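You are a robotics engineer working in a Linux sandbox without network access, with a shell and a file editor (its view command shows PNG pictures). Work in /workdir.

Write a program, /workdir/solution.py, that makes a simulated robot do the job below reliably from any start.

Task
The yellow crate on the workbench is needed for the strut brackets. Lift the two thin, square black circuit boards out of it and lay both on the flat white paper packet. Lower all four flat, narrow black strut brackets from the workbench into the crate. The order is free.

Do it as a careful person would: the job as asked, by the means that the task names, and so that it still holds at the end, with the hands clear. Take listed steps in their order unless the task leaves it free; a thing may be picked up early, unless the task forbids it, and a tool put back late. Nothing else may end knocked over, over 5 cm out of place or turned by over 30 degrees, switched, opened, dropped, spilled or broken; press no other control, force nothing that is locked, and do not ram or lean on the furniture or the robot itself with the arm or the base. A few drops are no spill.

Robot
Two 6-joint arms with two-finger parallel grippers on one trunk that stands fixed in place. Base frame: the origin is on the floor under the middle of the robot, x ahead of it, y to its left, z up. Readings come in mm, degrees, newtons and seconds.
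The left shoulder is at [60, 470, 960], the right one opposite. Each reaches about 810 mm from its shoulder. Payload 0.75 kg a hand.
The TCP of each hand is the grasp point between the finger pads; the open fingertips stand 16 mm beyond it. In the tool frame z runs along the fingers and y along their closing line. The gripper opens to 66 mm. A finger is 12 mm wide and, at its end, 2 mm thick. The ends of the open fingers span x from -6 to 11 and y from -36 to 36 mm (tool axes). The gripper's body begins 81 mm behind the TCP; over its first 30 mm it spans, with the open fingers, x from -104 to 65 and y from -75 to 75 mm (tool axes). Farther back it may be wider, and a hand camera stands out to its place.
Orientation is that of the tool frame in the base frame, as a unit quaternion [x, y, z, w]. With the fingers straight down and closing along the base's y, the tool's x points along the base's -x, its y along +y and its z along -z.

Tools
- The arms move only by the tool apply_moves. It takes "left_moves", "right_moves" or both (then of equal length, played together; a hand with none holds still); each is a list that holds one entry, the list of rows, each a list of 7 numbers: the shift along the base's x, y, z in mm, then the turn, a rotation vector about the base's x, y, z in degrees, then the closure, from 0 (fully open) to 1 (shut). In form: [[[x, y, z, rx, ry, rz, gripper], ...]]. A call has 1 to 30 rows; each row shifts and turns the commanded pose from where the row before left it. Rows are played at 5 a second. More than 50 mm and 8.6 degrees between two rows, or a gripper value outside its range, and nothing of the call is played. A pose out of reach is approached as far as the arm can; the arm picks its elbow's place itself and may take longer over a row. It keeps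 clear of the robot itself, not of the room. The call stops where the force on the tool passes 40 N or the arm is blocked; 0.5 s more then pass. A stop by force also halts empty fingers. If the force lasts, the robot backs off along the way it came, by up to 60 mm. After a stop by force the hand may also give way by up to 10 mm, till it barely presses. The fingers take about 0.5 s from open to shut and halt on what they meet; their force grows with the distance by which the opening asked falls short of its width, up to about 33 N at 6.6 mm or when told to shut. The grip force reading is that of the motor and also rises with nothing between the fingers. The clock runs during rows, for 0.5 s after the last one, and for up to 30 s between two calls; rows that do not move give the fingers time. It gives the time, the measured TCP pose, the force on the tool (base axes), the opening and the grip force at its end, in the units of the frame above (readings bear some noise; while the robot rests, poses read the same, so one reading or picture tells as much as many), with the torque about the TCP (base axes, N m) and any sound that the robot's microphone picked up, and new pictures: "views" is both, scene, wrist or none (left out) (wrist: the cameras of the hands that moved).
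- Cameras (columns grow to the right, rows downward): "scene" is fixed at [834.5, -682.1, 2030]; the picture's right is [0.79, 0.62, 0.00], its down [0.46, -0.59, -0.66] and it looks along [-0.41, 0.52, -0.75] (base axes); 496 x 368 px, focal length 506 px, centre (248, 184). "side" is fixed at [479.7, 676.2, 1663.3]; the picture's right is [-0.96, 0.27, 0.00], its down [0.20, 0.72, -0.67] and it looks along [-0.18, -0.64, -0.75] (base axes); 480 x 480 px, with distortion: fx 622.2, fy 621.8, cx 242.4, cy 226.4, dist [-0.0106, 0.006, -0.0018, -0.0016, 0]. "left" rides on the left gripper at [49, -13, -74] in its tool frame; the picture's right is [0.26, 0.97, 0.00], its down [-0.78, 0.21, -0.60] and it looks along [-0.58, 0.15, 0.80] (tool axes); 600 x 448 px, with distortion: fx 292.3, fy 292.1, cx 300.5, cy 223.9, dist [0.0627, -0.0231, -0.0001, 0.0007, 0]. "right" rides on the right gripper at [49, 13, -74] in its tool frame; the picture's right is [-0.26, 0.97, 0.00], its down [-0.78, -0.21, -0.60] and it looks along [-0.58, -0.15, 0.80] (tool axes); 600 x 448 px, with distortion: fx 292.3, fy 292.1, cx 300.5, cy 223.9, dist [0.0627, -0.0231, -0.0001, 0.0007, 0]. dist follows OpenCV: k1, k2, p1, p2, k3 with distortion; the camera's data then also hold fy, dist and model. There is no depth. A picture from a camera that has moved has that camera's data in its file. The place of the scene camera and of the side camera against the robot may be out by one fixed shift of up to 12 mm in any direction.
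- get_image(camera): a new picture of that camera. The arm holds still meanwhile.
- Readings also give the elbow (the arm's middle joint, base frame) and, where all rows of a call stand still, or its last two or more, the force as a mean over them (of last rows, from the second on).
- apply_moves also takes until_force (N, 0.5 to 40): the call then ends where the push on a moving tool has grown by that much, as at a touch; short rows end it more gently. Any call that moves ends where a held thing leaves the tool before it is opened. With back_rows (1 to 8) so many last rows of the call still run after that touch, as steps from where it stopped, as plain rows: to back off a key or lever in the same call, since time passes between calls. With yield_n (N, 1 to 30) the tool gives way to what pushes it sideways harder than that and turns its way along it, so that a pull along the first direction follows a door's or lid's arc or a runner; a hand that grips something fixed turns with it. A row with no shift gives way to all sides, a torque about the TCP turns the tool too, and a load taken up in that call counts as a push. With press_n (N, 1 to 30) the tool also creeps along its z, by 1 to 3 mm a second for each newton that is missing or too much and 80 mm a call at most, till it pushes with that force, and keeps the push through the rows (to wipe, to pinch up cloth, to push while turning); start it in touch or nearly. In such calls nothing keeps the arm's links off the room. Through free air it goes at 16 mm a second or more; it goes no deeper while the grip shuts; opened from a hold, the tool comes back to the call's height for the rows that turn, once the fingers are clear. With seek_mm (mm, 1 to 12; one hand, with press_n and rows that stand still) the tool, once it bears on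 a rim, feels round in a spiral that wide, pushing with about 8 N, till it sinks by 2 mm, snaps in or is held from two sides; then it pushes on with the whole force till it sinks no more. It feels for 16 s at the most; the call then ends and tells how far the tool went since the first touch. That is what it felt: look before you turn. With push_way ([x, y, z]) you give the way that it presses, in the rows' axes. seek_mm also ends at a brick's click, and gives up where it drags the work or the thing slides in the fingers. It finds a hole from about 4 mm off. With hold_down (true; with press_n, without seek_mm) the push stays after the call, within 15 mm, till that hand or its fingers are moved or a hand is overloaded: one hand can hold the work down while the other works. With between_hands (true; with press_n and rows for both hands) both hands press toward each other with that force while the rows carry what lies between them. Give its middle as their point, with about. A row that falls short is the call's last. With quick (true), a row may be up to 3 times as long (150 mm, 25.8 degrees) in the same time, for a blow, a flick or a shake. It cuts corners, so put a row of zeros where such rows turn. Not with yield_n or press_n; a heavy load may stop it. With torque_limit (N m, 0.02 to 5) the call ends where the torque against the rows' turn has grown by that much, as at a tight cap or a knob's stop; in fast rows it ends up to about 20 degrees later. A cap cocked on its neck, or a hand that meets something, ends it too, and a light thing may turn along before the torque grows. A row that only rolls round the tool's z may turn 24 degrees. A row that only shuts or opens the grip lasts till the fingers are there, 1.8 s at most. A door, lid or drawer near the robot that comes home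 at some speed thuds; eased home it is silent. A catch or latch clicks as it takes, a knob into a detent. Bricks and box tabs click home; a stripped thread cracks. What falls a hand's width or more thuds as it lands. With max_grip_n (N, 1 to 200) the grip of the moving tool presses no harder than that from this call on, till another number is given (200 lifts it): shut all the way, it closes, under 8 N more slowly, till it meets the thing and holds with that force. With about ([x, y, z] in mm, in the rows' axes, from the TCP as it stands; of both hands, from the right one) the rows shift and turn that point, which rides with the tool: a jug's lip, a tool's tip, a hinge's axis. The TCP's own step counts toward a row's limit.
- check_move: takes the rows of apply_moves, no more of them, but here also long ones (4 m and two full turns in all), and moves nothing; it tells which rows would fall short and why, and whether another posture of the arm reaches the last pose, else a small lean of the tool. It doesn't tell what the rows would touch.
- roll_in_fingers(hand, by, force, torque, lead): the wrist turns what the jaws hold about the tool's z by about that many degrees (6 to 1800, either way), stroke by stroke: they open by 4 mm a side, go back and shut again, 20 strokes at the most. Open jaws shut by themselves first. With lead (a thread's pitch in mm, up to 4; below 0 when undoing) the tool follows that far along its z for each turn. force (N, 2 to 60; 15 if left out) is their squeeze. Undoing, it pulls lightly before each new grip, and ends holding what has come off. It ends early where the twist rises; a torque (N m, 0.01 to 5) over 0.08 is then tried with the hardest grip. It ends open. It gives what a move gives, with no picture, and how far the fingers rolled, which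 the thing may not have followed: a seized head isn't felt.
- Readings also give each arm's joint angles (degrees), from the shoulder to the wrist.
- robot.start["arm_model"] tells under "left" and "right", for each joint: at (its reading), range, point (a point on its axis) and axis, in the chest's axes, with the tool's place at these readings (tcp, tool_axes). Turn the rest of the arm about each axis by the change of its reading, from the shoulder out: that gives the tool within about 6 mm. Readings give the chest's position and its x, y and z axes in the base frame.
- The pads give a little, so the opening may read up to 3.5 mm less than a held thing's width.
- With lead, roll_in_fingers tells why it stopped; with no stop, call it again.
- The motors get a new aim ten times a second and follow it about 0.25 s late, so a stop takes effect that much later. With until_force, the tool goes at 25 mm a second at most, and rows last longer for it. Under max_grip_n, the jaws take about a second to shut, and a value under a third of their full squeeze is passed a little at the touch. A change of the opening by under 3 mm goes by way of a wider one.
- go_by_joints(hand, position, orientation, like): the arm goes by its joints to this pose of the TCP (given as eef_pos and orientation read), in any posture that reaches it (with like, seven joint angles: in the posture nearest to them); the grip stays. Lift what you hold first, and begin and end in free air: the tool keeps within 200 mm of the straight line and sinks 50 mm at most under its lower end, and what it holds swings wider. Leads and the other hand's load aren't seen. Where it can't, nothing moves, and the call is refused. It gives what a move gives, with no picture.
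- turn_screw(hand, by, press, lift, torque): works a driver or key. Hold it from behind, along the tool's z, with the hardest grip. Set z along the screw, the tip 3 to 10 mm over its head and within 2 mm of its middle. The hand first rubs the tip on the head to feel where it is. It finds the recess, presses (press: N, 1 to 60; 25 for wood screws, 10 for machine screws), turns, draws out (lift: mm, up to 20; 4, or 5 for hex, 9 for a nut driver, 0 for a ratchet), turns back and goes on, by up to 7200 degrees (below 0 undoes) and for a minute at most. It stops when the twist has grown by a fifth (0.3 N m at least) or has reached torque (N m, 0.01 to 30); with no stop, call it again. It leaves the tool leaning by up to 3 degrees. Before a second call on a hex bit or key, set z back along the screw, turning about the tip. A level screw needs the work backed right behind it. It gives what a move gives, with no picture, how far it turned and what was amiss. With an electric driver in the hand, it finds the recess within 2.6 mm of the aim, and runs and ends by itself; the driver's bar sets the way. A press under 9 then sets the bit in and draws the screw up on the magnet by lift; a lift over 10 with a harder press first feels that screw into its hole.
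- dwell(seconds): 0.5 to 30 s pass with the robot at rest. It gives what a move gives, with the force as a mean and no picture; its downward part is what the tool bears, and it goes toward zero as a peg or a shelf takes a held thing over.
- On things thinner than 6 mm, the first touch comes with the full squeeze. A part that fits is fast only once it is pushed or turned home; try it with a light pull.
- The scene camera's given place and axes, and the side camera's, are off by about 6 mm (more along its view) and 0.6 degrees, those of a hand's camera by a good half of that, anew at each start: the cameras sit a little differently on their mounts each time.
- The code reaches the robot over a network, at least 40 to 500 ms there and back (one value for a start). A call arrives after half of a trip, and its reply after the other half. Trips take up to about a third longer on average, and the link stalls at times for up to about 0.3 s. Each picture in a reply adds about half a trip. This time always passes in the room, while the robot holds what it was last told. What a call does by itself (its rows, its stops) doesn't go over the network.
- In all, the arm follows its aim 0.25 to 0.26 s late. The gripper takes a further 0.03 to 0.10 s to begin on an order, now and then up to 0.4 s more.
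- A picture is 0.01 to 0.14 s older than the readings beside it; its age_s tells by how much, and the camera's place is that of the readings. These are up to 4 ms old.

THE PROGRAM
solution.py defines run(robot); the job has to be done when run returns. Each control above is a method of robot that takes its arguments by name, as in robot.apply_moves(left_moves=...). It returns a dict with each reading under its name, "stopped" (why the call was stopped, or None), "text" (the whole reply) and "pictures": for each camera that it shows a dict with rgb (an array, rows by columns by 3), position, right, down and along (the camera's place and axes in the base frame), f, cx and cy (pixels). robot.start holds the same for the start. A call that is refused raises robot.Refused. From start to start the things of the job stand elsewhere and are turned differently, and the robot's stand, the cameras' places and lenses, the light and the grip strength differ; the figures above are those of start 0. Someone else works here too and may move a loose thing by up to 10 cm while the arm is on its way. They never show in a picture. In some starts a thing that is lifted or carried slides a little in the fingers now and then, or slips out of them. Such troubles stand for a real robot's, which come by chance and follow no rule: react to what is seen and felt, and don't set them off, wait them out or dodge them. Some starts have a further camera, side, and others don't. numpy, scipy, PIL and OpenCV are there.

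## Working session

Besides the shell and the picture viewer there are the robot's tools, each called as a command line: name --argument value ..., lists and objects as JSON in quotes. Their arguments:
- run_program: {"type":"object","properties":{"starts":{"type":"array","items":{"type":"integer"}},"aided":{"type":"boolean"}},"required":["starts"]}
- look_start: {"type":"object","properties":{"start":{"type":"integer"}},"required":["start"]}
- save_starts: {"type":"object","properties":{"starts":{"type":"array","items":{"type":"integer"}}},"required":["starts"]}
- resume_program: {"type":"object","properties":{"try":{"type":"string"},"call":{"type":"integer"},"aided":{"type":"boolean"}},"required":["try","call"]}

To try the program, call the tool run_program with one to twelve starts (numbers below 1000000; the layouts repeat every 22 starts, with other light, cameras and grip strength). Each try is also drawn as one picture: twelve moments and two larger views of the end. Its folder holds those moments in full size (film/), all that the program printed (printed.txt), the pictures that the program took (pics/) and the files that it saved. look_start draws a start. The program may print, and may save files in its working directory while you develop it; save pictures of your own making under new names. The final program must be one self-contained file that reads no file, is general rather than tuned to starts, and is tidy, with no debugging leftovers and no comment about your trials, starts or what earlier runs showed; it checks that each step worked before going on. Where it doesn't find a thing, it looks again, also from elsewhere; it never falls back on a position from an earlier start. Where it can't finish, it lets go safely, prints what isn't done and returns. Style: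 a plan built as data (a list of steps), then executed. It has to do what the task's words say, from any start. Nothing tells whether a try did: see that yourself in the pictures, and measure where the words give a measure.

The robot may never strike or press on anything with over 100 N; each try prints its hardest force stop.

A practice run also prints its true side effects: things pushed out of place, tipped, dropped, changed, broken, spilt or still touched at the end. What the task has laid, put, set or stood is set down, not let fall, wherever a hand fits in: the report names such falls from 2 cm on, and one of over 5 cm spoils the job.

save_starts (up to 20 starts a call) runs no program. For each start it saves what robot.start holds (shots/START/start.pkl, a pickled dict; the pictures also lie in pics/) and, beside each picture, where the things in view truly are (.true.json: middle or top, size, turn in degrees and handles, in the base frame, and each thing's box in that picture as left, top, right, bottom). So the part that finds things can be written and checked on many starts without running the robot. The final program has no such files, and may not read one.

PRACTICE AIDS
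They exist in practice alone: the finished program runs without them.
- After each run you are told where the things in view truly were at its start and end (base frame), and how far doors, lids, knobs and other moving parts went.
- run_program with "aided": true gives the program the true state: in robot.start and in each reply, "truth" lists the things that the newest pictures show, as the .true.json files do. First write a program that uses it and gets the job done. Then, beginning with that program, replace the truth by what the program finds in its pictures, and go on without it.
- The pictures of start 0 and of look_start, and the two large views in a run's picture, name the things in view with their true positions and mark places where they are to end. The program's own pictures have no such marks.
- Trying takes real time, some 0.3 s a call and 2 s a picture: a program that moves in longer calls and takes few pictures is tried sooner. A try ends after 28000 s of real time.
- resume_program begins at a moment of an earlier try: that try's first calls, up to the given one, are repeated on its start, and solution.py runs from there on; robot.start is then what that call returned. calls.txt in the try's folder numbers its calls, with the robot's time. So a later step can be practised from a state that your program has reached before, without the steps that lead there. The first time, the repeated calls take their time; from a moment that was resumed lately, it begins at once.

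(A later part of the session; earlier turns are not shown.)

```bash
cd /workdir && cat src/a_geometry.py
```

```text
"""Lay the crate's two circuit boards on the paper packet, then lower the four brackets into it.

The fixed cameras tell roughly where things are. The hand camera then fits the known outlines of
the things, which gives their places against the fingers and also the arm's own pose error.
Lengths are in mm, angles in degrees. A hand pose is (x, y, z, yaw, lean, roll) of the middle of
the fingertips; lean turns about the closing line, so that both tips stay at one height.
"""
from dataclasses import dataclass
from typing import Callable, NamedTuple

import cv2
import numpy as np
from scipy.ndimage import map_coordinates
from scipy.spatial.transform import Rotation

# ---------------------------------------------------------------------------------- geometry

BENCH_Z = 900.0
UP = np.array([0.0, 0.0, 1.0])
FINGERS_DOWN = np.diag([-1.0, 1.0, -1.0])


class Setback(Exception):
    """A step did not work this time; it may be tried again."""


class NoRoom(Setback):
    """The hand cannot get at a thing where it lies."""


def turn(rotation_vector):
    return Rotation.from_rotvec(rotation_vector, degrees=True).as_matrix()


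def turn_of(matrix):
    return Rotation.from_matrix(matrix).as_rotvec(degrees=True)


def wrap(angle, period=360.0):
    return (angle + period / 2) % period - period / 2


def heading(yaw):
    return np.stack([np.cos(np.radians(yaw)), np.sin(np.radians(yaw))], axis=-1)


def ramp(value, zero, one):
    return np.clip((value - zero) / (one - zero), 0.0, 1.0)


def axes_of(pose):
    """The tool's axes (as columns) for one hand pose or many."""
    angles = np.asarray(pose)[..., 3:] * [1, -1, 1]
    return Rotation.from_euler("ZYX", angles, degrees=True).as_matrix() @ FINGERS_DOWN


def raised(pose, height):
    return pose + height * np.eye(6)[2]


def carried(place, old, new):
    """Where a place (x, y, yaw) gets to when what it rides on goes from one place to another."""
    change = new[2] - old[2]
    return np.r_[new[:2] + turn(UP * change)[:2, :2] @ (place[:2] - old[:2]), place[2] + change]


def rounded_outline(length, width, radius, narrow_width=None):
    """Corner points of a rounded rectangle; its end at -x may be narrower."""
    corners = []
    for quarter, (sx, sy) in enumerate([(1, 1), (-1, 1), (-1, -1), (1, -1)]):
        across = narrow_width if narrow_width and sx < 0 else width
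        arc = radius * heading(90 * quarter + np.linspace(0, 90, 5 if radius else 1))
        corners.append(arc + [sx * (length / 2 - radius), sy * (across / 2 - radius)])
    return np.concatenate(corners)


def along_outline(outline, spacing):
    """Evenly spaced points on a closed outline."""
    closed = np.vstack([outline, outline[:1]])
    run = np.r_[0, np.cumsum(np.linalg.norm(np.diff(closed, axis=0), axis=1))]
    at = np.arange(0, run[-1], spacing)
    return np.stack([np.interp(at, run, column) for column in closed.T], axis=1)


def at_heights(outline, *heights):
    return np.concatenate([np.c_[outline, np.full(len(outline), z)] for z in heights])


def grid(xs, ys):
    return np.stack(np.meshgrid(xs, ys), axis=-1)


# ------------------------------------------------------------------------------------ things

@dataclass(eq=False)
class Kind:
    name: str
    count: int
    outline: np.ndarray
    height: float
    symmetry: float          # the smallest turn that maps the outline onto itself
    cell: float              # size of a cell of the top view in which it is searched
    convincing: float        # the quality that a match needs to count as a new find
    top: float = 0.0         # its height with what stands on it
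    width: float = 0.0       # what the fingers close on
    play: float = 0.0        # the room that the fingers leave on each side as they come down

    @property
    def half(self):
        return self.outline.max(axis=0)

    @property
    def corners(self):
        return at_heights(self.outline, 0.0, self.height)


CRATE = Kind("crate", 1, rounded_outline(139.8, 109.6, 11), 70.0, 180, 2.0, 0.4)
PACKET = Kind("packet", 1, rounded_outline(129.6, 99.7, 0), 4.7, 180, 2.0, 0.7)
BOARD = Kind("board", 2, rounded_outline(40, 40, 0), 1.5, 90, 1.0, 0.5,
             top=4.0, width=40.0, play=4.5)
BRACKET = Kind("bracket", 4, rounded_outline(56, 16.4, 4.9, 10.5), 8.5, 360, 1.0, 0.5,
               top=8.5, width=14.0, play=7.0)
BRACKET_ON_EDGE = Kind("bracket", 4, rounded_outline(53, 7.5, 0), 12.0, 180, 1.0, 0.5,
                       top=14.0, width=8.0, play=7.0)
KINDS = (CRATE, PACKET, BOARD, BRACKET)
TIPPED_OVER = {BRACKET: BRACKET_ON_EDGE, BRACKET_ON_EDGE: BRACKET}
CRATE_INSIDE = CRATE.half - 3.0
CRATE_OPENING = CRATE.outline * CRATE_INSIDE / CRATE.half
CRATE_FLOOR = 4.7
RIM_Z = BENCH_Z + CRATE.height


class Thing:
    """One thing of the job. Its place (x, y, yaw) is a part of the world's estimate."""

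    def __init__(self, world, kind, slot):
        self.world, self.kind, self.slot = world, kind, slot
        self.known = False       # its place is known
        self.in_sight = False    # the newest hand picture showed it
        self.fallen = False      # it slipped out of the fingers and has not been set down since
        self.misses = []         # the hand poses that have failed to take it where it lies

    @property
    def place(self):
        return self.world.mean[self.slot]

    @property
    def xy(self):
        return self.place[:2].copy()

    @property
    def base(self):
        return BENCH_Z if self.kind in (CRATE, PACKET) else self.world.ground(self.xy)

    @property
    def heaped(self):
        """Brackets put in the crate may lie on one another, so that their outlines tell little."""
        return self.kind.name == BRACKET.name and not self.fallen and self.lies_on(self.world.crate, -5)

    def to_world(self, points):
        return points @ turn(UP * self.place[2]).T + [*self.xy, self.base]

    def to_local(self, points):
        return (points - [*self.xy, self.base]) @ turn(UP * self.place[2])

    def margin(self, xy):
        """How far points lie inside its outline; below zero outside."""
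        local = (np.asarray(xy)[..., :2] - self.xy) @ turn(UP * self.place[2])[:2, :2]
        return (self.kind.half - np.abs(local)).min(axis=-1)

    def lies_on(self, other, margin=0.0):
        corners = self.to_world(self.kind.corners)
        return self.known and other.known and other.margin(corners).min() > margin


# -------------------------------------------------------------------------------------- hand

TIP = np.array([2.8, 0.0, 16.0])     # middle of the fingertips in the tool frame
FULL_OPENING = 66.0
FINGER_LENGTH = 97.0
# A finger's section at distances from its tip: its two sides, and its back beyond the opening.
FINGER_DEPTHS = (0.0, 48.0, 60.0, 72.0, FINGER_LENGTH)
FINGER_LOW_X = (-4.8, -22.6, -27.0, -31.5, -31.5)
FINGER_HIGH_X = (4.8, 21.0, 25.0, 25.0, 25.0)
FINGER_BACK = (2.5, 24.0, 24.0, 24.0, 24.0)
HAND_BOXES = (((-32, -75, -200), (28, 75, -FINGER_LENGTH)),      # slide rail
              ((25, -28, -112), (67, 28, -84)),                  # camera
              ((-120, -30, -170), (-30, 30, -116)))              # mount opposite the camera


def finger_hull(side, opening, margin, length=FINGER_LENGTH):
    """Corner points of one finger in the hand's frame, grown by a margin."""
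    points = []
    for depth in (-margin, *[d for d in FINGER_DEPTHS[1:] if d < length], length):
        low, high, back = (np.interp(depth, FINGER_DEPTHS, profile)
                           for profile in (FINGER_LOW_X, FINGER_HIGH_X, FINGER_BACK))
        points += [(x, side * (opening / 2 + y), -depth)
                   for x in (low - margin, high + margin) for y in (-margin, back + margin)]
    return np.array(points)


def fingertip_edges(opening):
    """Points on the outline of both fingertips as the hand camera sees them, each with the
    direction of its edge and a direction into the finger."""
    points, directions, inward = [], [], []
    for side in (-1, 1):
        mirror = np.array([1, side, 1])
        for start, direction, steps in (((4.8, 0, 0), (-1, 0, 0), np.linspace(1.5, 8, 10)),
                                        ((4.8, 3.3, 0), (0.2, 0.45, -1), np.linspace(2, 22, 10)),
                                        ((-4.7, 0, 0), (-0.37, 0.1, -1), np.linspace(2, 22, 10))):
            line = np.array(start) + steps[:, None] * direction
            points.append((line + [0, opening / 2, 0]) * mirror)
            directions.append(np.tile(direction * mirror, (len(steps), 1)))
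            inward.append((np.array([0, 3, -14]) - line) * mirror)
    return tuple(np.concatenate(part).astype(float) for part in (points, directions, inward))


def hand_distance(points, opening):
    """Distance of points, given in the hand's frame, from the hand and the gap of its jaws."""
    x, across, depth = points[..., 0], np.abs(points[..., 1]), -points[..., 2]
    distance = np.maximum.reduce([np.interp(depth, FINGER_DEPTHS, FINGER_LOW_X) - x,
                                  x - np.interp(depth, FINGER_DEPTHS, FINGER_HIGH_X),
                                  across - opening / 2 - np.interp(depth, FINGER_DEPTHS, FINGER_BACK),
                                  -depth])
    for low, high in HAND_BOXES:
        distance = np.minimum(distance, np.maximum(low - points, points - high).max(axis=-1))
    return distance
```

```bash
cd /workdir && cat src/b_vision.py
```

```text
# ------------------------------------------------------------------------------------ vision

# Colour weights that are higher on a thing than on what surrounds it.
DARKER, GREYER, YELLOWER, BLUER = (-0.5, -0.5, 0), (-0.5, -0.5, 1), (0, 1, -1.6), (-1, 0, 1)
# Colour ratios of the bench for a camera without a tint: blue to green, green to red, blue to red.
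WOOD_BLUENESS, WOOD_GREENNESS, WOOD_PALLOR = 0.73, 0.8, 0.57
MOUNT_SPREAD = np.array([6, 6, 6, 0.5, 0.5, 0.5])     # how far a hand camera may be shifted and turned


def sample_at(image, pixels):
    return map_coordinates(image, [pixels[..., 1], pixels[..., 0]], order=1)


def typical(layer, where, otherwise):
    return np.median(layer[where]) if where.mean() > 0.02 else otherwise


def channels_of(rgb):
    """Red, green and blue. Where wood is overexposed, its blue tells what the others would be."""
    red, green, blue = cv2.split(cv2.GaussianBlur(rgb, (0, 0), 0.7) + 2)
    wood_blue = typical(blue, (blue > 0.62 * green) & (blue < 0.88 * red) & (green > 200), 0.0)
    overexposed = (green > 250) & (blue < min(1.3 * wood_blue, 248))
    green = np.where(overexposed, np.maximum(green, blue / WOOD_BLUENESS), green)
    return np.where(overexposed, green / WOOD_GREENNESS, red), green, blue


class Match(NamedTuple):
    place: np.ndarray
    quality: float       # 1 where all of the thing and its border that is in view looks as it should
    in_view: float       # the share of the thing, or of its border if less, that is in view


class Outline(NamedTuple):
    points: np.ndarray   # points of a thing's silhouette, in its own frame, whose edges were found
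    pixels: np.ndarray
    normals: np.ndarray
    expected: int        # how many points were in view


class View:
    """One picture, the place of its camera, and what each pixel looks like."""

    def __init__(self, picture, tint=None):
        self.rgb = picture["rgb"].astype(np.float32)
        self.eye = np.array(picture["position"], float)
        self.axes = Rotation.from_matrix(
            np.array([picture["right"], picture["down"], picture["along"]]).T).as_matrix()
        self.focal = np.array([picture["f"], picture.get("fy", picture["f"])])
        self.centre = np.array([picture["cx"], picture["cy"]])
        self.lens = picture.get("dist", np.zeros(5))
        self.free = np.ones(self.rgb.shape[:2], np.float32)      # 0 where the robot hides the room

        # The bench's wood tells the picture's exposure and the camera's tint.
        red, green, blue = channels_of(self.rgb)
        blueness = blue / green
        wooden = ((blueness > 0.62) & (blueness < 0.86) & (blue < 0.8 * red)
                  & (green > 0.68 * red) & (green > 70))
        self.level = typical(green, wooden, 200.0)
        well_lit = (green < 250) & (green > 0.6 * self.level)
        self.tint = tint or typical(blueness / WOOD_BLUENESS, wooden & well_lit, 1.0)
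        warmth, pallor = typical(red - blue, wooden, 80.0), typical(blue / red, wooden, WOOD_PALLOR)

        # Layers that tell, from 0 to 1, how much each pixel looks like a material.
        blueness, light = blueness / self.tint, green / self.level
        greenness = green / red / min(self.tint, 1.0) + 0.1 * ramp(blueness, 0.45, 0.3)
        paleness = blue / red / min(pallor / WOOD_PALLOR, 1.0)
        self.yellow = (ramp(blueness, 0.64, 0.52) * ramp(greenness, 0.6, 0.68)
                       * ramp(light, 0.05, 0.1) * ramp(light, 1.0, 0.8))
        self.white = ramp(paleness, 0.8, 0.9) * ramp(light, 0.45, 0.65)
        glossy = ramp((red - blue) / warmth, 0.6, 0.35) * ramp(light, 0.75, 0.55)
        self.dark = np.maximum(ramp(light, 0.56, 0.38), glossy) * (1 - self.yellow)
        if self.eye[2] < BENCH_Z + 500:      # from near by, the hue tells shaded wood from black
            self.dark *= 1 - ramp(blue / red / pallor, 1.12, 1.0) * ramp(light, 0.24, 0.32)
        self.wood = ramp(paleness, 0.9, 0.8) * np.clip(1 - self.dark - self.yellow, 0, 1)
        self.grey = ramp(blueness, 0.62, 0.82)
        self.glare = ramp(np.minimum(blue, green), 244, 252)

    def depth(self, points):
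        return (points - self.eye) @ self.axes[:, 2]

    def project(self, points):
        local = (points - self.eye) @ self.axes
        flat = local[..., :2] / np.maximum(local[..., 2:], 3.0)
        x, y = flat[..., 0], flat[..., 1]
        k1, k2, p1, p2, k3 = self.lens
        r2 = np.minimum(x * x + y * y, 2.5)
        skew = np.stack([2 * p1 * x * y + p2 * (r2 + 2 * x * x),
                         2 * p2 * x * y + p1 * (r2 + 2 * y * y)], axis=-1)
        scale = 1 + r2 * (k1 + r2 * (k2 + r2 * k3))
        return (flat * scale[..., None] + np.clip(skew, -0.05, 0.05)) * self.focal + self.centre

    def silhouette(self, corners):
        return cv2.convexHull(np.clip(self.project(corners), -2e4, 2e4).round().astype(np.int32))

    def blank_out(self, corners):
        """Ignore the part of the picture that a convex body covers."""
        cv2.fillConvexPoly(self.free, self.silhouette(corners), 0.0)

    def behind_crate(self, points, crate):
        """Which points, in the crate or around it, its walls hide."""
        if not crate.known:
            return np.zeros(points.shape[:-1], bool)
        start = crate.to_local(points)
        ray = crate.to_local(self.eye) - start + 1e-9
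        at_rim = start + ray * ((CRATE.height - start[..., 2]) / ray[..., 2])[..., None]
        near = (np.r_[-CRATE.half - 3, -5] - start) / ray
        far = (np.r_[CRATE.half + 3, CRATE.height + 2] - start) / ray
        enter, leave = np.minimum(near, far).max(axis=-1), np.maximum(near, far).min(axis=-1)
        return np.where((np.abs(start[..., :2]) < CRATE_INSIDE).all(axis=-1),
                        (np.abs(at_rim[..., :2]) > CRATE_INSIDE - 1.5).any(axis=-1),
                        (enter < leave) & (leave > 0))

    def top_view(self, thing, points):
        """For points on a plane: do they look like a thing, like its surroundings, and are they
        in view at all? Other known things hide them."""
        world, pixels = thing.world, np.clip(self.project(points), -9, 9999).astype(np.float32)

        def sample(layer):
            return cv2.remap(layer, pixels, None, cv2.INTER_LINEAR)

        if thing is world.crate:
            return sample(self.yellow), 1 - sample(self.yellow), sample(self.free) * (self.depth(points) > 20)
        free = self.free.copy()
        for part in world.parts:
            corners = part.to_world(part.kind.corners)
            if part.known and part is not thing and self.depth(corners).min() > 20:
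                cv2.fillConvexPoly(free, self.silhouette(corners), 0.0)
        seen = sample(free) * (self.depth(points) > 20) * ~self.behind_crate(points, world.crate)
        if thing is world.packet:
            around = sample(np.maximum(self.wood, self.glare / 2))       # glare may be either
            return sample(self.white), around, seen * (1 - sample(self.dark))
        in_crate = world.crate.known & (world.crate.margin(points) > 0)
        on_packet = world.packet.known & (world.packet.margin(points) > -10)
        around = np.maximum(sample(np.maximum(self.wood, self.glare)), sample(self.white) * on_packet)
        return (np.where(in_crate, sample(self.grey), sample(self.dark)),
                np.where(in_crate, 1 - sample(self.grey), around), seen)

    def stencils(self, kind, middle, yaw, size):
        """Weights for the inside of a thing and for a border round it, in the top view. The
        crate's floor is left out, for it shines and things lie on it."""
        def covered_by(corners):
            rays = (corners - UP * kind.height / 2) @ turn(UP * yaw).T + middle - self.eye
            shadow = self.eye + rays * ((middle[2] - self.eye[2]) / np.minimum(rays[:, 2:], -10))
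            hull = cv2.convexHull((((shadow - middle)[:, :2] / kind.cell + size) * 16).astype(np.int32))
            blank = np.zeros((2 * size + 1,) * 2, np.uint8)
            return cv2.fillConvexPoly(blank, hull, 255, cv2.LINE_AA, 4) >= 192

        inside = covered_by(kind.corners)
        gap = cv2.distanceTransform(np.uint8(~inside), cv2.DIST_L2, 3)
        border = ramp(gap, 0.0, 3.0) * ramp(gap, 7.0, 4.0)
        if kind is CRATE:
            inside &= ~(covered_by(at_heights(CRATE_OPENING, CRATE_FLOOR))
                        & covered_by(at_heights(CRATE_OPENING, kind.height)))
        return np.float32(inside / max(inside.sum(), 1)), border / max(border.sum(), 1)

    def search(self, thing, xy, radius, yaws, count=1, expected=False):
        """The best matches for a thing near a point. Where it is expected at that point and at
        the middle one of the yaws, a match pays for straying, and little for what is out of view."""
        kind = thing.kind
        pull, benefit = (0.002, 0.6) if expected else (0.0, 0.0)
        middle = np.r_[xy, BENCH_Z + (kind.height / 2 if kind is CRATE else 5.5)]
        size = int((np.linalg.norm(kind.half) + kind.height) / kind.cell) + 8
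        reach = int(radius / kind.cell)
        steps = np.arange(-reach - size, reach + size + 1) * kind.cell
        points = np.dstack([grid(steps, steps), np.zeros((len(steps),) * 2)]) + middle
        like, around, seen = self.top_view(thing, points)
        layers = [((2 * layer - 1 - benefit) * seen).astype(np.float32) for layer in (like, around)]
        stencils = [self.stencils(kind, middle, yaw, size) for yaw in yaws]
        fits = np.array([sum(cv2.matchTemplate(layer, stencil, cv2.TM_CCORR)
                             for layer, stencil in zip(layers, pair)) for pair in stencils]) / 2
        places = points[size:-size, size:-size, :2]
        off_yaw = np.abs(wrap(np.asarray(yaws) - yaws[len(yaws) // 2], 180))
        scores = fits - pull * (np.linalg.norm(places - xy, axis=-1) + off_yaw[:, None, None])
        matches = []
        for _ in range(count):
            k, row, column = np.unravel_index(scores.argmax(), scores.shape)
            patch = np.s_[row:row + 2 * size + 1, column:column + 2 * size + 1]
            agreeing = np.array([(layer[patch] * stencil).sum()
                                 for layer, stencil in zip(layers, stencils[k])])
            in_view = np.array([(seen[patch] * stencil).sum() for stencil in stencils[k]])
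            quality = agreeing / np.maximum(in_view, 0.02) + benefit
            quality[1] += 0.35 * thing.fallen        # other parts may stick out from under it
            matches.append(Match(np.r_[places[row, column], yaws[k]], quality.min(), in_view.min()))
            offsets = (places - places[row, column]) @ turn(UP * yaws[k])[:2, :2]
            scores[:, (np.abs(offsets) < kind.half + 2).all(axis=-1)] = -9
        return matches

    def edge_pixels(self, points, directions, inward, contrast, reach):
        """Where the edges through these points really lie in the picture: which were found,
        their pixels, and their outward normals."""
        pixels = self.project(points)
        tangents = self.project(points + 1e-3 * directions) - pixels
        tangents /= np.linalg.norm(tangents, axis=1, keepdims=True) + 1e-12
        normals = tangents[:, ::-1] * [-1, 1]
        normals *= -np.sign(((self.project(points + 1e-3 * inward) - pixels) * normals)
                            .sum(axis=1, keepdims=True))
        steps = np.arange(-reach - 1.5, reach + 1.6, 0.5)
        probes = pixels[:, None] + normals[:, None] * steps[:, None]
        layer = cv2.GaussianBlur(self.rgb @ np.float32(contrast), (0, 0), 0.8)
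        profile = sum(sample_at(layer, probes + k * tangents[:, None]) for k in (-1, 0, 1)) / 3
        free = sample_at(self.free, probes) > 0.99
        fall = (profile[:, :-4] - profile[:, 4:]) * (free[:, :-4] & free[:, 4:])
        steps = steps[2:-2]
        peak = (fall * np.exp(-0.5 * (steps / reach) ** 2)).argmax(axis=1).clip(1, len(steps) - 2)
        before, top, after = (fall[np.arange(len(peak)), peak + k] for k in (-1, 0, 1))
        found = ((top > 0.04 * self.level) & (np.minimum(before, after) > 0)
                 & (top > np.maximum(before, after) - 1))
        bend = np.minimum(before - 2 * top + after, -1e-3)
        offsets = steps[peak] + 0.5 * np.clip(0.5 * (before - after) / bend, -1, 1)
        return found, pixels + normals * offsets[:, None], normals

    def outline_of(self, thing, reach):
        """The edges in the picture, up to so many pixels from a thing's expected silhouette."""
        corners = thing.to_world(thing.kind.corners)
        drop = np.maximum(self.eye[2] - corners[:, 2:], 1.0)
        flat = ((corners[:, :2] - self.eye[:2]) / drop).astype(np.float32)
        hull = corners[cv2.convexHull(flat, returnPoints=False)[:, 0]]
        spacing = 4 * np.linalg.norm(corners.mean(axis=0) - self.eye) / self.focal[0]
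        points = along_outline(hull, spacing)
        directions = np.roll(points, -1, axis=0) - np.roll(points, 1, axis=0)
        usable = ((np.linalg.norm(directions, axis=1) > 1.85 * spacing) & (self.depth(points) > 20)
                  & (sample_at(self.free, self.project(points)) > 0.99))
        crate = thing.world.crate
        if thing is not crate:
            usable &= ~self.behind_crate(points, crate)
        contrast = (YELLOWER if thing.kind is CRATE else BLUER if thing.kind is PACKET
                    else GREYER if thing.lies_on(crate) else DARKER)
        found, pixels, normals = self.edge_pixels(points, directions, corners.mean(axis=0) - points,
                                                  contrast, reach)
        found &= usable
        return Outline(thing.to_local(points[found]), pixels[found], normals[found], usable.sum())

    def misfit(self, points, pixels, normals):
        """By how many pixels the edges found lie off, and how that changes as the points move."""
        expected = self.project(points)
        slopes = [((self.project(points + 0.01 * axis) - expected) * normals).sum(axis=1) / 0.01
                  for axis in np.eye(3)]
        return ((pixels - expected) * normals).sum(axis=1), np.stack(slopes, axis=1)

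    def place_by_fingertips(self, opening):
        """With the view placed in the hand's frame: shift and turn it to where the camera really
        sits. Return whether the fingertips' edges bear that out."""
        points, directions, inward = fingertip_edges(opening)
        normals = self.edge_pixels(points, directions, inward, DARKER, 2)[2]
        across, along = np.arange(-12, 12.1, 0.8), np.arange(-21, 21.1, 1.5)
        shifts = np.stack(np.meshgrid(across, across, along), axis=-1).reshape(-1, 3) @ self.axes.T
        pixels = self.project(points - shifts[:, None])
        light = cv2.GaussianBlur(self.rgb[..., 1], (0, 0), 1.0)
        outside, inside = (cv2.remap(light, (pixels + k * normals).astype(np.float32), None,
                                     cv2.INTER_LINEAR) for k in (2, -2))
        change = np.r_[shifts[np.sqrt(np.maximum(outside - inside, 0)).sum(axis=1).argmax()], 0, 0, 0]
        eye, axes, prior = self.eye, self.axes, np.diag(MOUNT_SPREAD ** -2)
        for reach in (5, 4, 3, 2, 2, 2):
            self.eye, self.axes = eye + change[:3], turn(change[3:]) @ axes
            found, pixels, normals = self.edge_pixels(points, directions, inward, DARKER, reach)
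            errors, slopes = self.misfit(points, pixels, normals)
            rows = -np.c_[slopes, np.radians(np.cross(points - self.eye, slopes))]
            weighted = rows.T * found / (1 + (2 * errors / reach) ** 2)
            change += np.linalg.solve(weighted @ rows + prior, weighted @ errors - prior @ change)
        agreement = (found & (np.abs(errors) < 1)).reshape(2, 3, -1).mean(axis=2)
        return agreement[:, 0].min() > 0.55 and agreement.mean() > 0.7


class World:
    """A Kalman estimate of the places of the things and of each arm's pose error.

    An arm's error is six joint offsets, an offset in height, and a small remainder (a shift
    and a turn of the hand) that changes with the posture.
    """

    ARM_SPREAD = np.array([1.5, 1.5, 2, 3, 3, 3, 4, 1.5, 1.5, 1.2, 0.4, 0.4, 0.4])
    GOOD, POOR = 0.4, 0.2        # qualities of a match

    def __init__(self):
        kinds = [kind for kind in KINDS for _ in range(kind.count)]
        self.things = [Thing(self, kind, slice(3 * k, 3 * k + 3)) for k, kind in enumerate(kinds)]
        self.crate, self.packet, *self.parts = self.things
        first, size = 3 * len(kinds), len(self.ARM_SPREAD)
        self.arm_slots = {"left": slice(first, first + size),
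                          "right": slice(first + size, first + 2 * size)}
        self.mean = np.zeros(first + 2 * size)
        self.spread = np.diag(np.r_[np.ones(first), self.ARM_SPREAD, self.ARM_SPREAD] ** 2)

    def all(self, kind):
        return [thing for thing in self.things if thing.kind.name == kind.name]

    def ground(self, xy):
        """The height of what a part would rest on there."""
        for thing, height in ((self.crate, CRATE_FLOOR), (self.packet, PACKET.height)):
            if thing.known and thing.margin(xy) > 0:
                return BENCH_Z + height
        return BENCH_Z

    def put(self, thing, place):
        """Start a thing's estimate afresh; the parts that lie on it go along."""
        place = np.array(place, float)
        place[2] = thing.place[2] + wrap(place[2] - thing.place[2], thing.kind.symmetry)
        for part in self.parts if thing not in self.parts else []:
            if part.known and thing.margin(part.xy) > 0:
                self.put(part, carried(part.place, thing.place, place))
        self.mean[thing.slot] = place
        self.spread[thing.slot, :] = self.spread[:, thing.slot] = 0
        self.spread[thing.slot, thing.slot] = np.diag([20.0, 20.0, 10.0]) ** 2
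        thing.known = True

    def trust_position(self, slot, effect):
        """Take in that an arm's errors, whatever they do to the turn, shift the hand but little."""
        block = self.spread[slot, slot]
        block -= block @ effect.T @ np.linalg.solve(
            effect @ block @ effect.T + np.diag([8.0, 8.0, 8.0]) ** 2, effect @ block)

    def let_drift(self, slot, travel):
        """Allow for nudged things, and for the part of an arm's error that follows its posture."""
        keep = np.ones(len(self.mean))
        remainder = slice(slot.stop - 6, slot.stop)
        keep[remainder] = np.exp(-(travel + 0.5) / 30)
        noise = np.zeros(len(self.mean))
        noise[:3 * len(self.things)] = np.tile([1.5, 1.5, 1.0], len(self.things)) ** 2
        noise[remainder] = (1 - keep[remainder] ** 2) * self.ARM_SPREAD[-6:] ** 2
        self.mean *= keep
        self.spread = self.spread * np.outer(keep, keep) + np.diag(noise)

    def match_near(self, view, thing):
        """The best match for a thing at or near its known place. One that is mostly hidden has
        to be better than the match at that very place."""
        kind, place = thing.kind, thing.place

        def best_round(middle, cells):
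            yaws = middle[2] + np.arange(-4, 5) * 4.0 / kind.cell
            if kind is BRACKET:
                yaws = np.r_[yaws[::2] + 180, yaws, yaws[::2] + 180]
            return view.search(thing, middle[:2], cells * kind.cell, yaws, expected=True)[0]

        for _ in range(3):
            match = best_round(place, 12)
            step, place = np.linalg.norm(match.place[:2] - place[:2]), match.place
            if step < 8 * kind.cell or match.in_view < 0.5:
                break
        if match.in_view < 0.5 and step > 6 * kind.cell:
            return max(best_round(thing.place, 3), match, key=lambda match: match.quality)
        return match

    def follow(self, view, thing):
        """Look for a thing where it is known to be. Forget the place if it is not there."""
        kind, match = thing.kind, self.match_near(view, thing)
        if kind in TIPPED_OVER and not thing.heaped and match.in_view > 0.6 and match.quality < 0.6:
            thing.kind = TIPPED_OVER[kind]
            other = self.match_near(view, thing)
            if other.in_view > 0.6 and other.quality > max(match.quality + 0.15, kind.convincing):
                return other
            thing.kind = kind
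        beside = -thing.margin(view.eye)
        visible = match.in_view > np.interp(beside, (50, 120), (0.08 if kind.count == 1 else 0.15, 0.35))
        if visible and match.quality > self.GOOD:
            return match
        if thing.heaped or beside > view.eye[2] - BENCH_Z:
            return None
        if kind is CRATE:
            inside = at_heights(along_outline(0.97 * kind.outline, 8), kind.height - 4)
        else:
            face = grid(*np.outer(kind.half, np.linspace(-0.8, 0.8, 9)))
            inside = at_heights(face.reshape(-1, 2), kind.height / 2)
        like, _, seen = view.top_view(thing, thing.to_world(inside)[None])
        if ((1 - like) * seen).mean() > 0.35 or visible and match.quality < self.POOR:
            thing.known = False
        return None

    def candidates(self, view, thing, xy, radius):
        """The places where a view shows a thing like this one that is not accounted for."""
        kind = thing.kind
        yaws = np.arange(0, kind.symmetry, 7.5 if kind is BRACKET else 5.0)
        if kind is CRATE:
            steps = np.arange(-radius, radius, 5.0)
            points = np.dstack([grid(steps, steps) + xy, np.full((len(steps),) * 2, RIM_Z - 35)])
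            like, _, seen = view.top_view(thing, points)
            xy = points[..., :2].reshape(-1, 2)[cv2.blur(like * seen, (25, 25)).argmax()]
            for radius in (100, 40, 20):         # its silhouette depends on where it is sought
                xy = view.search(thing, xy, radius, yaws)[0].place[:2]
        enough = 0.42 if thing.fallen else 0.5 if kind.count == 1 else 0.6
        return [match.place for match in view.search(thing, xy, radius, yaws, kind.count + 2)
                if match.quality > kind.convincing and match.in_view > enough]

    def discover(self, view, kind, xy, radius, left_out=()):
        """Look for the things of a kind whose places are not known; return those found."""
        missing = [thing for thing in self.all(kind) if not thing.known and thing not in left_out]
        missing.sort(key=lambda thing: not thing.fallen)
        for thing in missing:
            thing.kind = kind
        found = []
        for place in self.candidates(view, missing[0], xy, radius)[:len(missing)] if missing else []:
            thing = min(missing, key=lambda thing: np.linalg.norm(thing.xy - place[:2]))
            self.put(thing, place)
            missing.remove(thing)
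            found.append(thing)
        return found

    def observe(self, view, arm, left_out=()):
        """Bring the estimate up to date from a picture of an arm's hand camera. If a match is
        not borne out by the edges, do it again without that thing."""
        before = self.mean.copy(), self.spread.copy(), [thing.known for thing in self.things]
        arm.place_camera(view)
        guesses = self.recognise(view, arm, left_out)
        prior = self.mean.copy()
        for thing in self.things:
            thing.in_sight = thing in guesses
            if thing.in_sight and not thing.heaped:
                self.mean[thing.slot] += wrap(guesses[thing] - thing.place)
        support = self.fit_outlines(view, arm, prior, [thing for thing in guesses if not thing.heaped])
        false = [thing for thing in (self.crate, self.packet) if support.get(thing, 1) < 0.55]
        if false:
            self.mean, self.spread, known = before
            for thing, was_known in zip(self.things, known):
                thing.known = was_known
            self.observe(view, arm, (*left_out, *false))

    def recognise(self, view, arm, left_out):
        """The rough places of the things that a hand picture shows."""
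        tip, axes = arm.hand()
        ahead = (tip + axes[:, 2] * (BENCH_Z - tip[2]) / axes[2, 2])[:2]
        guesses = {}
        for kind in KINDS if tip[2] > RIM_Z + 5 else KINDS[1:]:      # from low down the crate is too near
            lost = [thing for thing in (self.crate, self.packet) if not thing.known]
            for thing in self.all(kind):
                if not thing.known or thing in left_out or any(under.margin(thing.xy) > 0 for under in lost):
                    continue
                if match := self.follow(view, thing):
                    if np.linalg.norm(match.place - thing.place) > 12:
                        self.put(thing, match.place)
                    guesses[thing] = match.place
            for thing in self.discover(view, kind, ahead, 90 + (tip[2] - BENCH_Z) * 0.7, left_out):
                guesses[thing] = thing.place.copy()
        return guesses

    def fit_outlines(self, view, arm, prior, things):
        """The Kalman update, iterated: lay the things' silhouettes onto the picture's edges.
        Return for each thing the share of its silhouette that ends up on an edge."""
        information = known = np.linalg.inv(self.spread)
        support = {}
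        for reach in (12, 8, 5, 3, 3):
            outlines = [view.outline_of(thing, reach) for thing in things]
            for _ in range(2):
                information, pull = known.copy(), known @ (prior - self.mean)
                tip, effect = arm.hand()[0], arm.error_effect()
                for thing, outline in zip(things, outlines):
                    points = thing.to_world(outline.points)
                    errors, slopes = view.misfit(points, outline.pixels, outline.normals)
                    support[thing] = (np.abs(errors) < 1.5).sum() / max(outline.expected, 1)
                    rows = np.zeros((len(points), len(self.mean)))
                    about_thing = np.cross(points - [*thing.xy, 0], slopes)[:, 2]
                    rows[:, thing.slot] = np.c_[slopes[:, :2], np.radians(about_thing)]
                    about_tip = np.radians(np.cross(points - tip, slopes))
                    rows[:, arm.slot] = -np.c_[slopes, about_tip] @ effect
                    weighted = rows.T / (1 + (4 * errors / reach) ** 2)
                    information += weighted @ rows
                    pull += weighted @ errors
                self.mean += np.linalg.solve(information, pull)
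                arm.place_camera(view)
        self.spread = np.linalg.inv(information)
        return support
```

```bash
cd /workdir && cat src/z_debug.py src/z_drop2.py src/z_resume.py seg.sh; ls runs | tail -15; ls runs/044_start205 | head
```

```text
# ================= development tail
import sys, time, pickle, traceback
sys.path.insert(0, '/workdir')
from draw import overlay
np.set_printoptions(precision=1, suppress=True, linewidth=220)
NAMES = {'yellow crate': CRATE, 'white packet': PACKET, 'square sensor board': BOARD, 'strut bracket': BRACKET}
DBG = dict(n=0, t=0.0, calls=0, log=[])
def _wrap(cls, name, after):
    f = getattr(cls, name)
    def g(self, *a, **k):
        r = f(self, *a, **k)
        after(self, r, *a, **k)
        return r
    setattr(cls, name, g)
def P(*a):
    with open('debug.txt', 'a') as f: _print('[%d %.0fs]' % (DBG['calls'], DBG['t']), *a, file=f)
_print = print
def print(*a, **k):
    P('>>>', *a); _print('[%d] %s' % (DBG['calls'], a[0][:130]))
def off(arm, pose):
    o = arm.pose - pose
    return np.r_[o[:2] @ turn(UP * pose[3])[:2, :2], o[2], wrap(o[3:])]
_observe = World.observe
def observe(self, view, arm, left_out=()):
    if any(t.kind.count == 1 for t in left_out):
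        P('  distrust', [t.kind.name for t in left_out]); return _observe(self, view, arm, left_out)
    DBG.setdefault('looks', []).append(dict(call=DBG['calls'], mean=self.mean.copy(), spread=self.spread.copy(), known=[t.known for t in self.things],
        joints=arm.joints, opening=arm.opening, eye=arm.eye, eye_axes=arm.eye_axes, side=arm.side, load=arm.load and (self.things.index(arm.load.thing), arm.load.middle, arm.load.axes)))
    _observe(self, view, arm, left_out)
World.observe = observe
def _read(self, r, reply):
    DBG['t'] = reply['time_s']; self.reply = reply
_wrap(Arm, 'read', _read)
def _look(self, view):
    DBG['n'] += 1
    cv2.imwrite('o%03d.jpg' % DBG['n'], overlay(view, self.world, str(DBG['n']))[:, :, ::-1])
    P('look', DBG['n'], self.pose.round().astype(int), ''.join('-ks'[t.known + t.in_sight] for t in self.world.things),
      ' '.join('%s%.2f/%.2f' % q for q in DBG.pop('q', [])))
_wrap(Arm, 'look', _look)
def _follow(self, m, view, thing):
    if m: DBG.setdefault('q', []).append((thing.kind.name[:2], m.quality, m.in_view))
_wrap(World, 'follow', _follow)
def _disc(self, found, *a):
    for t in found: P('  discovered', t.kind.name, self.things.index(t), t.place)
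_wrap(World, 'discover', _disc)
_wrap(Arm, 'move', lambda self, r, *poses, **k: poses and P('  move', len(poses), poses[-1], 'off', off(self, poses[-1]), 'lead', self.lead[[1, 2, 4]]))
_wrap(Arm, 'touch_down', lambda self, r, pose, **k: P('  touch', '%.1f' % r, 'off', off(self, pose), 'lead', self.lead[[1, 2, 4]], 'F', self.reply[self.side + '_wrist_force']))
_wrap(Arm, 'set_opening', lambda self, r, o, **k: P('  opening', '%.1f' % o, self.opening, self.reply[self.side + '_grasp_force']))
_wrap(Arm, 'grip', lambda self, r, f: P('  grip', self.opening, self.reply[self.side + '_grasp_force'], self.pose))
_wrap(Arm, 'settle', lambda self, r, pose, h: P('  settled', off(self, pose), 'lead', self.lead[[1, 2, 4]]))
_wrap(Job, 'approach', lambda self, aim, *o: P(' aim', aim.anchor.kind.name, self.world.things.index(aim.anchor), aim.pose, 'cost %.1f' % aim.cost))
_wrap(Job, 'set_down', lambda self, r, *t: P('PLACED', ' '.join('%d,%d,%d' % tuple(t.place) for t in self.world.things)))
class Proxy:
    def __init__(s, robot): s._r = robot
    def __getattr__(s, n):
        v = getattr(s._r, n)
        if n in ('start', 'Refused'): return v
        def f(**k):
            DBG['calls'] += 1
            if DBG['calls'] > DBG.get('cap', 400): raise KeyError('call cap')
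            r = v(**k)
            DBG['log'].append((n, k, r))
            if r.get('stopped') or 'sound' in r: P('  STOP', r.get('stopped'), r.get('sound'))
            return r
        return f
_run = run
def run(robot):
    DBG['log'].append(('start', {}, robot.start))
    t0 = time.time()
    try: _run(Proxy(robot))
    except Exception: traceback.print_exc(file=sys.stdout)
    pickle.dump(DBG['log'], open('log.pkl', 'wb')); pickle.dump(DBG.get('looks'), open('looks.pkl', 'wb'))
    P('real time %.0f cpu %.0f' % (time.time() - t0, time.process_time()))


# ================= recovery test: let parts go somewhere on their way
DBG['cap'] = 650
_pick = Job.pick
def pick(self, parts):
    _pick(self, parts)
    arm, w = self.arm, self.world
    name = arm.load.thing.kind.name
    rng = DBG.setdefault('rng', np.random.default_rng(int(abs(self.robot.start['pictures']['scene']['position'][0]) * 10)))
    if 'when' not in DBG:
        b = int(rng.integers(1, 3))
        DBG['when'] = {'board': (b, b + 1), 'bracket': (int(rng.integers(1, 5)),)}
    n = DBG[name] = DBG.get(name, 0) + 1
    if n not in DBG['when'][name]: return
    aim = min(self.planner.set_downs(self.targets[name]), key=lambda a: a.cost)
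    self.rise()
    if name == 'board':
        way = self.planner.low_way(arm.pose, self.way_up_from(aim)[2])
    else:
        way = np.linspace(arm.pose, self.way_up_from(aim)[-1], 12)
    arm.move(*way[:int(rng.integers(2, len(way)))])
    print('dropping %s at %s' % (name, arm.pose[:3].round()))
    arm.set_opening(arm.opening + 5); arm.set_opening(0)
    raise Setback('test drop')
Job.pick = pick
_wrap(Job, 'drag_free', lambda self, r, p: print('dragged to %s' % [t.xy.round().tolist() for t in p if t.known]))


# ---- development: carry on from a resumed moment
import os
_run2 = run
def run(robot):
    now = robot.start
    saved = pickle.load(open('/workdir/shots/%s/start.pkl' % open('/workdir/resume_start.txt').read().strip(), 'rb'))
    class Resumed:
        start = saved
        def __getattr__(s, n): return getattr(robot, n)
    init = Arm.__init__
    def __init__(self, *a):
        init(self, *a)
        self.read(now)
        self.command, self.command_is_sure = self.tool_at(self.joints + self.lead), False
        self.closure = max(1 - self.opening / FULL_OPENING, 0.0)
    Arm.__init__ = __init__
    _run2(Resumed())
seg () 
{ 
    grep -v '^$' runs/$1/debug.txt | awk -v a=$2 -v b=$3 '{if (match($0,/^\[[0-9]+ /)) n=substr($0,2,RLENGTH-2)+0; if(n>=a&&n<=b&&!done)print; if(n>b)done=1}' | cut -c1-175
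}
043_start322
043_start327
043_start338
044_start200
044_start201
044_start202
044_start204
044_start205
044_start207
044_start209
044_start210
044_start213
044_start215
044_start218
044_start220
calls.txt
debug.txt
film
film.png
log.pkl
looks.pkl
o001.jpg
o002.jpg
o003.jpg
o004.jpg
```

```bash
cd /workdir && source seg.sh && seg 044_start205 25 80
```

```text
[25 36s]   settled [ 0.7  0.5 13.  -0.4  0.7  1.1] lead [-0.5 -1.1  0.9]
[25 36s]  aim board 2 [409.8 -20.5 905.6   0.3  10.7   0. ] cost 3.0
[27 38s]   touch -0.0 off [-1.5 -2.  -0.  -0.1 -0.4 -0.2] lead [ 2.  -1.6  0.8] F [-7.9, -10.8, 7.6]
[28 41s]   grip 39.5 9.9 [408.  -21.4 904.4   0.4  10.3  -0.2]
[29 43s]   move 7 [408.  -21.4 995.    0.4  15.9   6.8] off [-0.7 -0.3 -1.5  0.2 -0.3 -0.3] lead [-1.9 -1.   0.4]
[30 49s]   move 21 [ 547.1 -165.4  938.    18.7   10.8    0.5] off [-1.2  0.3 -4.5 -0.  -0.2  0.3] lead [ 1.  -2.9  1.7]
[31 49s] look 9 [ 546 -166  934   19   11    0] ks-kkkkk pa0.66/0.36
[32 50s]   move 1 [ 547.1 -166.1  933.5   18.8   10.8    0.5] off [ 0.5 -0.  -0.5 -0.1 -0.2  0.2] lead [ 0.6 -2.2  1.1]
[33 51s]   settled [ 0.9 -0.4 12.  -0.1  0.8  0.5] lead [ 0.3 -0.8  0.3]
[33 51s]  aim packet 1 [ 547.1 -166.1  905.5   18.8    9.4    0.1] cost 0.0
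[35 54s]   touch 0.3 off [-0.3 -0.5  0.3  0.  -0.1  0.2] lead [ 1.3 -1.3  0.8] F [-5.2, -3.1, 8.6]
[37 56s]   opening 46.5 46.4 0.1
[38 58s]   move 7 [ 547.2 -166.8  995.    19.    16.7    1.8] off [-0.2 -0.2  0.4 -0.  -0.  -0.1] lead [-2.1 -0.8  0.3]
[39 58s] look 10 [ 547 -167  995   19   17    2] ksskkkkk pa0.90/0.63 bo0.75/1.00
[39 58s] PLACED 385,-20,0 577,-158,18 549,-167,19 360,-21,0 466,-183,-126 467,-139,-125 415,-207,-124 423,-153,141
[40 61s]   move 1 [ 365.   -48.1 1035.    54.1    7.1    0. ] off [-0.1 -0.9  2.1  0.   0.4  0.1] lead [ 0.8 -2.3  1.1]
[41 63s]   opening 66.0 66.1 0.1
[42 63s] look 11 [ 367  -48 1038   54    7    0] ssssssks cr0.83/0.71 pa0.89/0.42 bo0.74/0.76 bo0.89/1.00 br0.82/0.62 br0.75/0.95 br0.84/0.81
[43 66s]   move 1 [360.6 -22.5 995.    1.    7.2   3.7] off [-1.1  0.3 -2.3  0.3  0.4 -0.6] lead [ 0.6 -1.2  0.6]
[44 68s]   opening 49.0 48.6 0.0
[45 68s] look 12 [359 -21 988   1   7   4] skkskksk cr0.89/0.46 bo0.78/1.00 br0.70/0.61
[46 71s]   move 5 [360.8 -22.5 947.1   1.    4.6   0. ] off [ 0.7  0.8  2.3 -0.4  0.3  0.3] lead [ 0.8 -2.2  1.1]
[47 71s] look 13 [361 -22 950   1   5   0] kkkskkkk bo0.76/0.97
[48 73s]   move 2 [360.8 -23.2 933.1   1.    4.6   0. ] off [-0.2 -0.2 -0.5  0.2 -0.1 -0.3] lead [ 0.5 -0.6  0.2]
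[49 74s]   settled [ 0.6  1.  13.2 -0.1  0.9  1.2] lead [-1.9 -0.9  0.5]
[50 74s] look 14 [361 -22 918   1   6   1] kkkskkkk bo0.83/0.56
[50 74s]   settled [ 0.6  1.4 13.  -0.1  0.9  1. ] lead [-1.9 -0.9  0.5]
[50 74s]  aim board 3 [360.8 -23.5 905.1   1.    4.6   0. ] cost 3.0
[52 77s]   touch 0.5 off [ 0.1 -0.3  0.5 -0.1  0.1  0.3] lead [ 1.7 -1.5  1. ] F [-4.7, -7.2, 9.9]
[53 80s]   grip 39.5 9.6 [361.8 -23.8 905.5   0.9   4.9   0.3]
[54 83s]   move 7 [360.1 -26.3 995.    0.9   6.7   2.7] off [ 0.4  0.4 -3.9 -0.1 -0.1 -0.3] lead [ 0.2 -2.2  1. ]
[55 84s]   move 3 [361.1 -60.8 995.    0.8   6.6   2.4] off [ 0.3 -0.3  2.5  0.  -0.1  0.2] lead [-2.  -0.6  0.2]
[55 84s] >>> dropping board at [361. -61. 997.]
[56 85s]   opening 44.5 44.5 0.1
[57 89s]   opening 0.0 0.0 0.0
[57 89s] >>> lay board 2 on the packet: test drop
[59 93s]   move 1 [ 339.8  -83.7 1060.    53.7    1.1    0. ] off [-0.6 -0.8  4.2 -0.3  0.5  0.3] lead [ 0.7 -1.8  0.7]
[60 95s]   opening 66.0 65.7 0.0
[61 95s]   discovered board 3 [405.7 -17.   30. ]
[61 95s] look 15 [ 341  -85 1065   53    1    0] ssssssss cr0.83/0.80 pa0.88/0.40 bo0.74/0.89 br0.73/0.96 br0.73/0.94 br0.68/0.92 br0.76/0.96
[62 97s]   move 1 [ 364.5  -48.3 1035.    54.1    7.1    0. ] off [ 0.3 -0.1  0.9  0.2  0.1 -0.1] lead [ 0.6 -1.7  0.3]
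[63 97s] look 16 [ 365  -48 1036   54    7    0] ssssssks cr0.89/0.72 pa0.91/0.41 bo0.79/0.68 bo0.90/1.00 br0.83/0.61 br0.78/0.92 br0.86/0.87
[64 99s]   move 1 [411.8 -13.8 995.   37.3  17.5   1.6] off [-1.3  0.4 -3.   0.5 -0.5 -0.1] lead [ 0.5 -0.8  0.2]
[65 102s]   opening 49.0 52.1 0.6
[66 102s] look 17 [411 -15 984  38  17   1] skkskskk cr0.97/0.42 bo0.92/0.98 br0.82/0.41
[67 104s]   move 4 [412.1 -14.3 947.7  37.3  13.2   0.4] off [-0.5 -1.5 -2.  -0.3 -0.2 -0.2] lead [ 0.5 -1.1  0.3]
[68 104s] look 18 [413 -15 944  37  13   0] kkkskkkk bo0.93/1.00
[69 106s]   move 2 [412.6 -13.6 933.7  37.2  13.2   0.4] off [ 0.2 -0.  -0.   0.   0.1  0. ] lead [ 0.6 -1.2  0.5]
[70 107s]   settled [ 1.5  0.5 14.6 -0.1  1.6  0.5] lead [ 0.8 -1.4  0.8]
[71 107s] look 19 [414 -12 920  37  14   1] kkkskkkk bo0.89/0.99
[72 109s]   settled [ 0.5  0.1 12.6 -0.1  1.3  0.3] lead [ 1.  -2.6  1.3]
[72 109s]  aim board 3 [412.8 -13.5 905.7  37.2  11.7   0. ] cost 12.5
[74 112s]   touch 11.6 off [ 3.2  1.2 11.6  0.   1.4  0.4] lead [ 2.5 -1.5  1. ] F [-6.5, -9.8, 14.9]
[75 117s]   grip 0.0 15.0 [414.6 -10.4 907.9  37.3  12.2   0.1]
[76 124s]   opening 49.0 39.5 0.1
[76 124s] >>> lay board 2 on the packet: the fingers missed the board
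[77 126s]   move 7 [415.2 -10.  995.   37.4  18.3   1.5] off [ 0.4  1.2 -7.8  0.1 -1.  -0.1] lead [-2.8 -1.8  0.6]
[78 128s]   move 1 [ 364.8  -48.5 1035.    54.1    7.1    0. ] off [ 0.5 -1.  -0.3 -0.4 -0.  -0.2] lead [-2.7 -1.7  0.6]
[79 133s]   opening 66.0 39.5 0.0
[80 133s] look 20 [ 365  -49 1040   54    7    0] --kk--k- 
```

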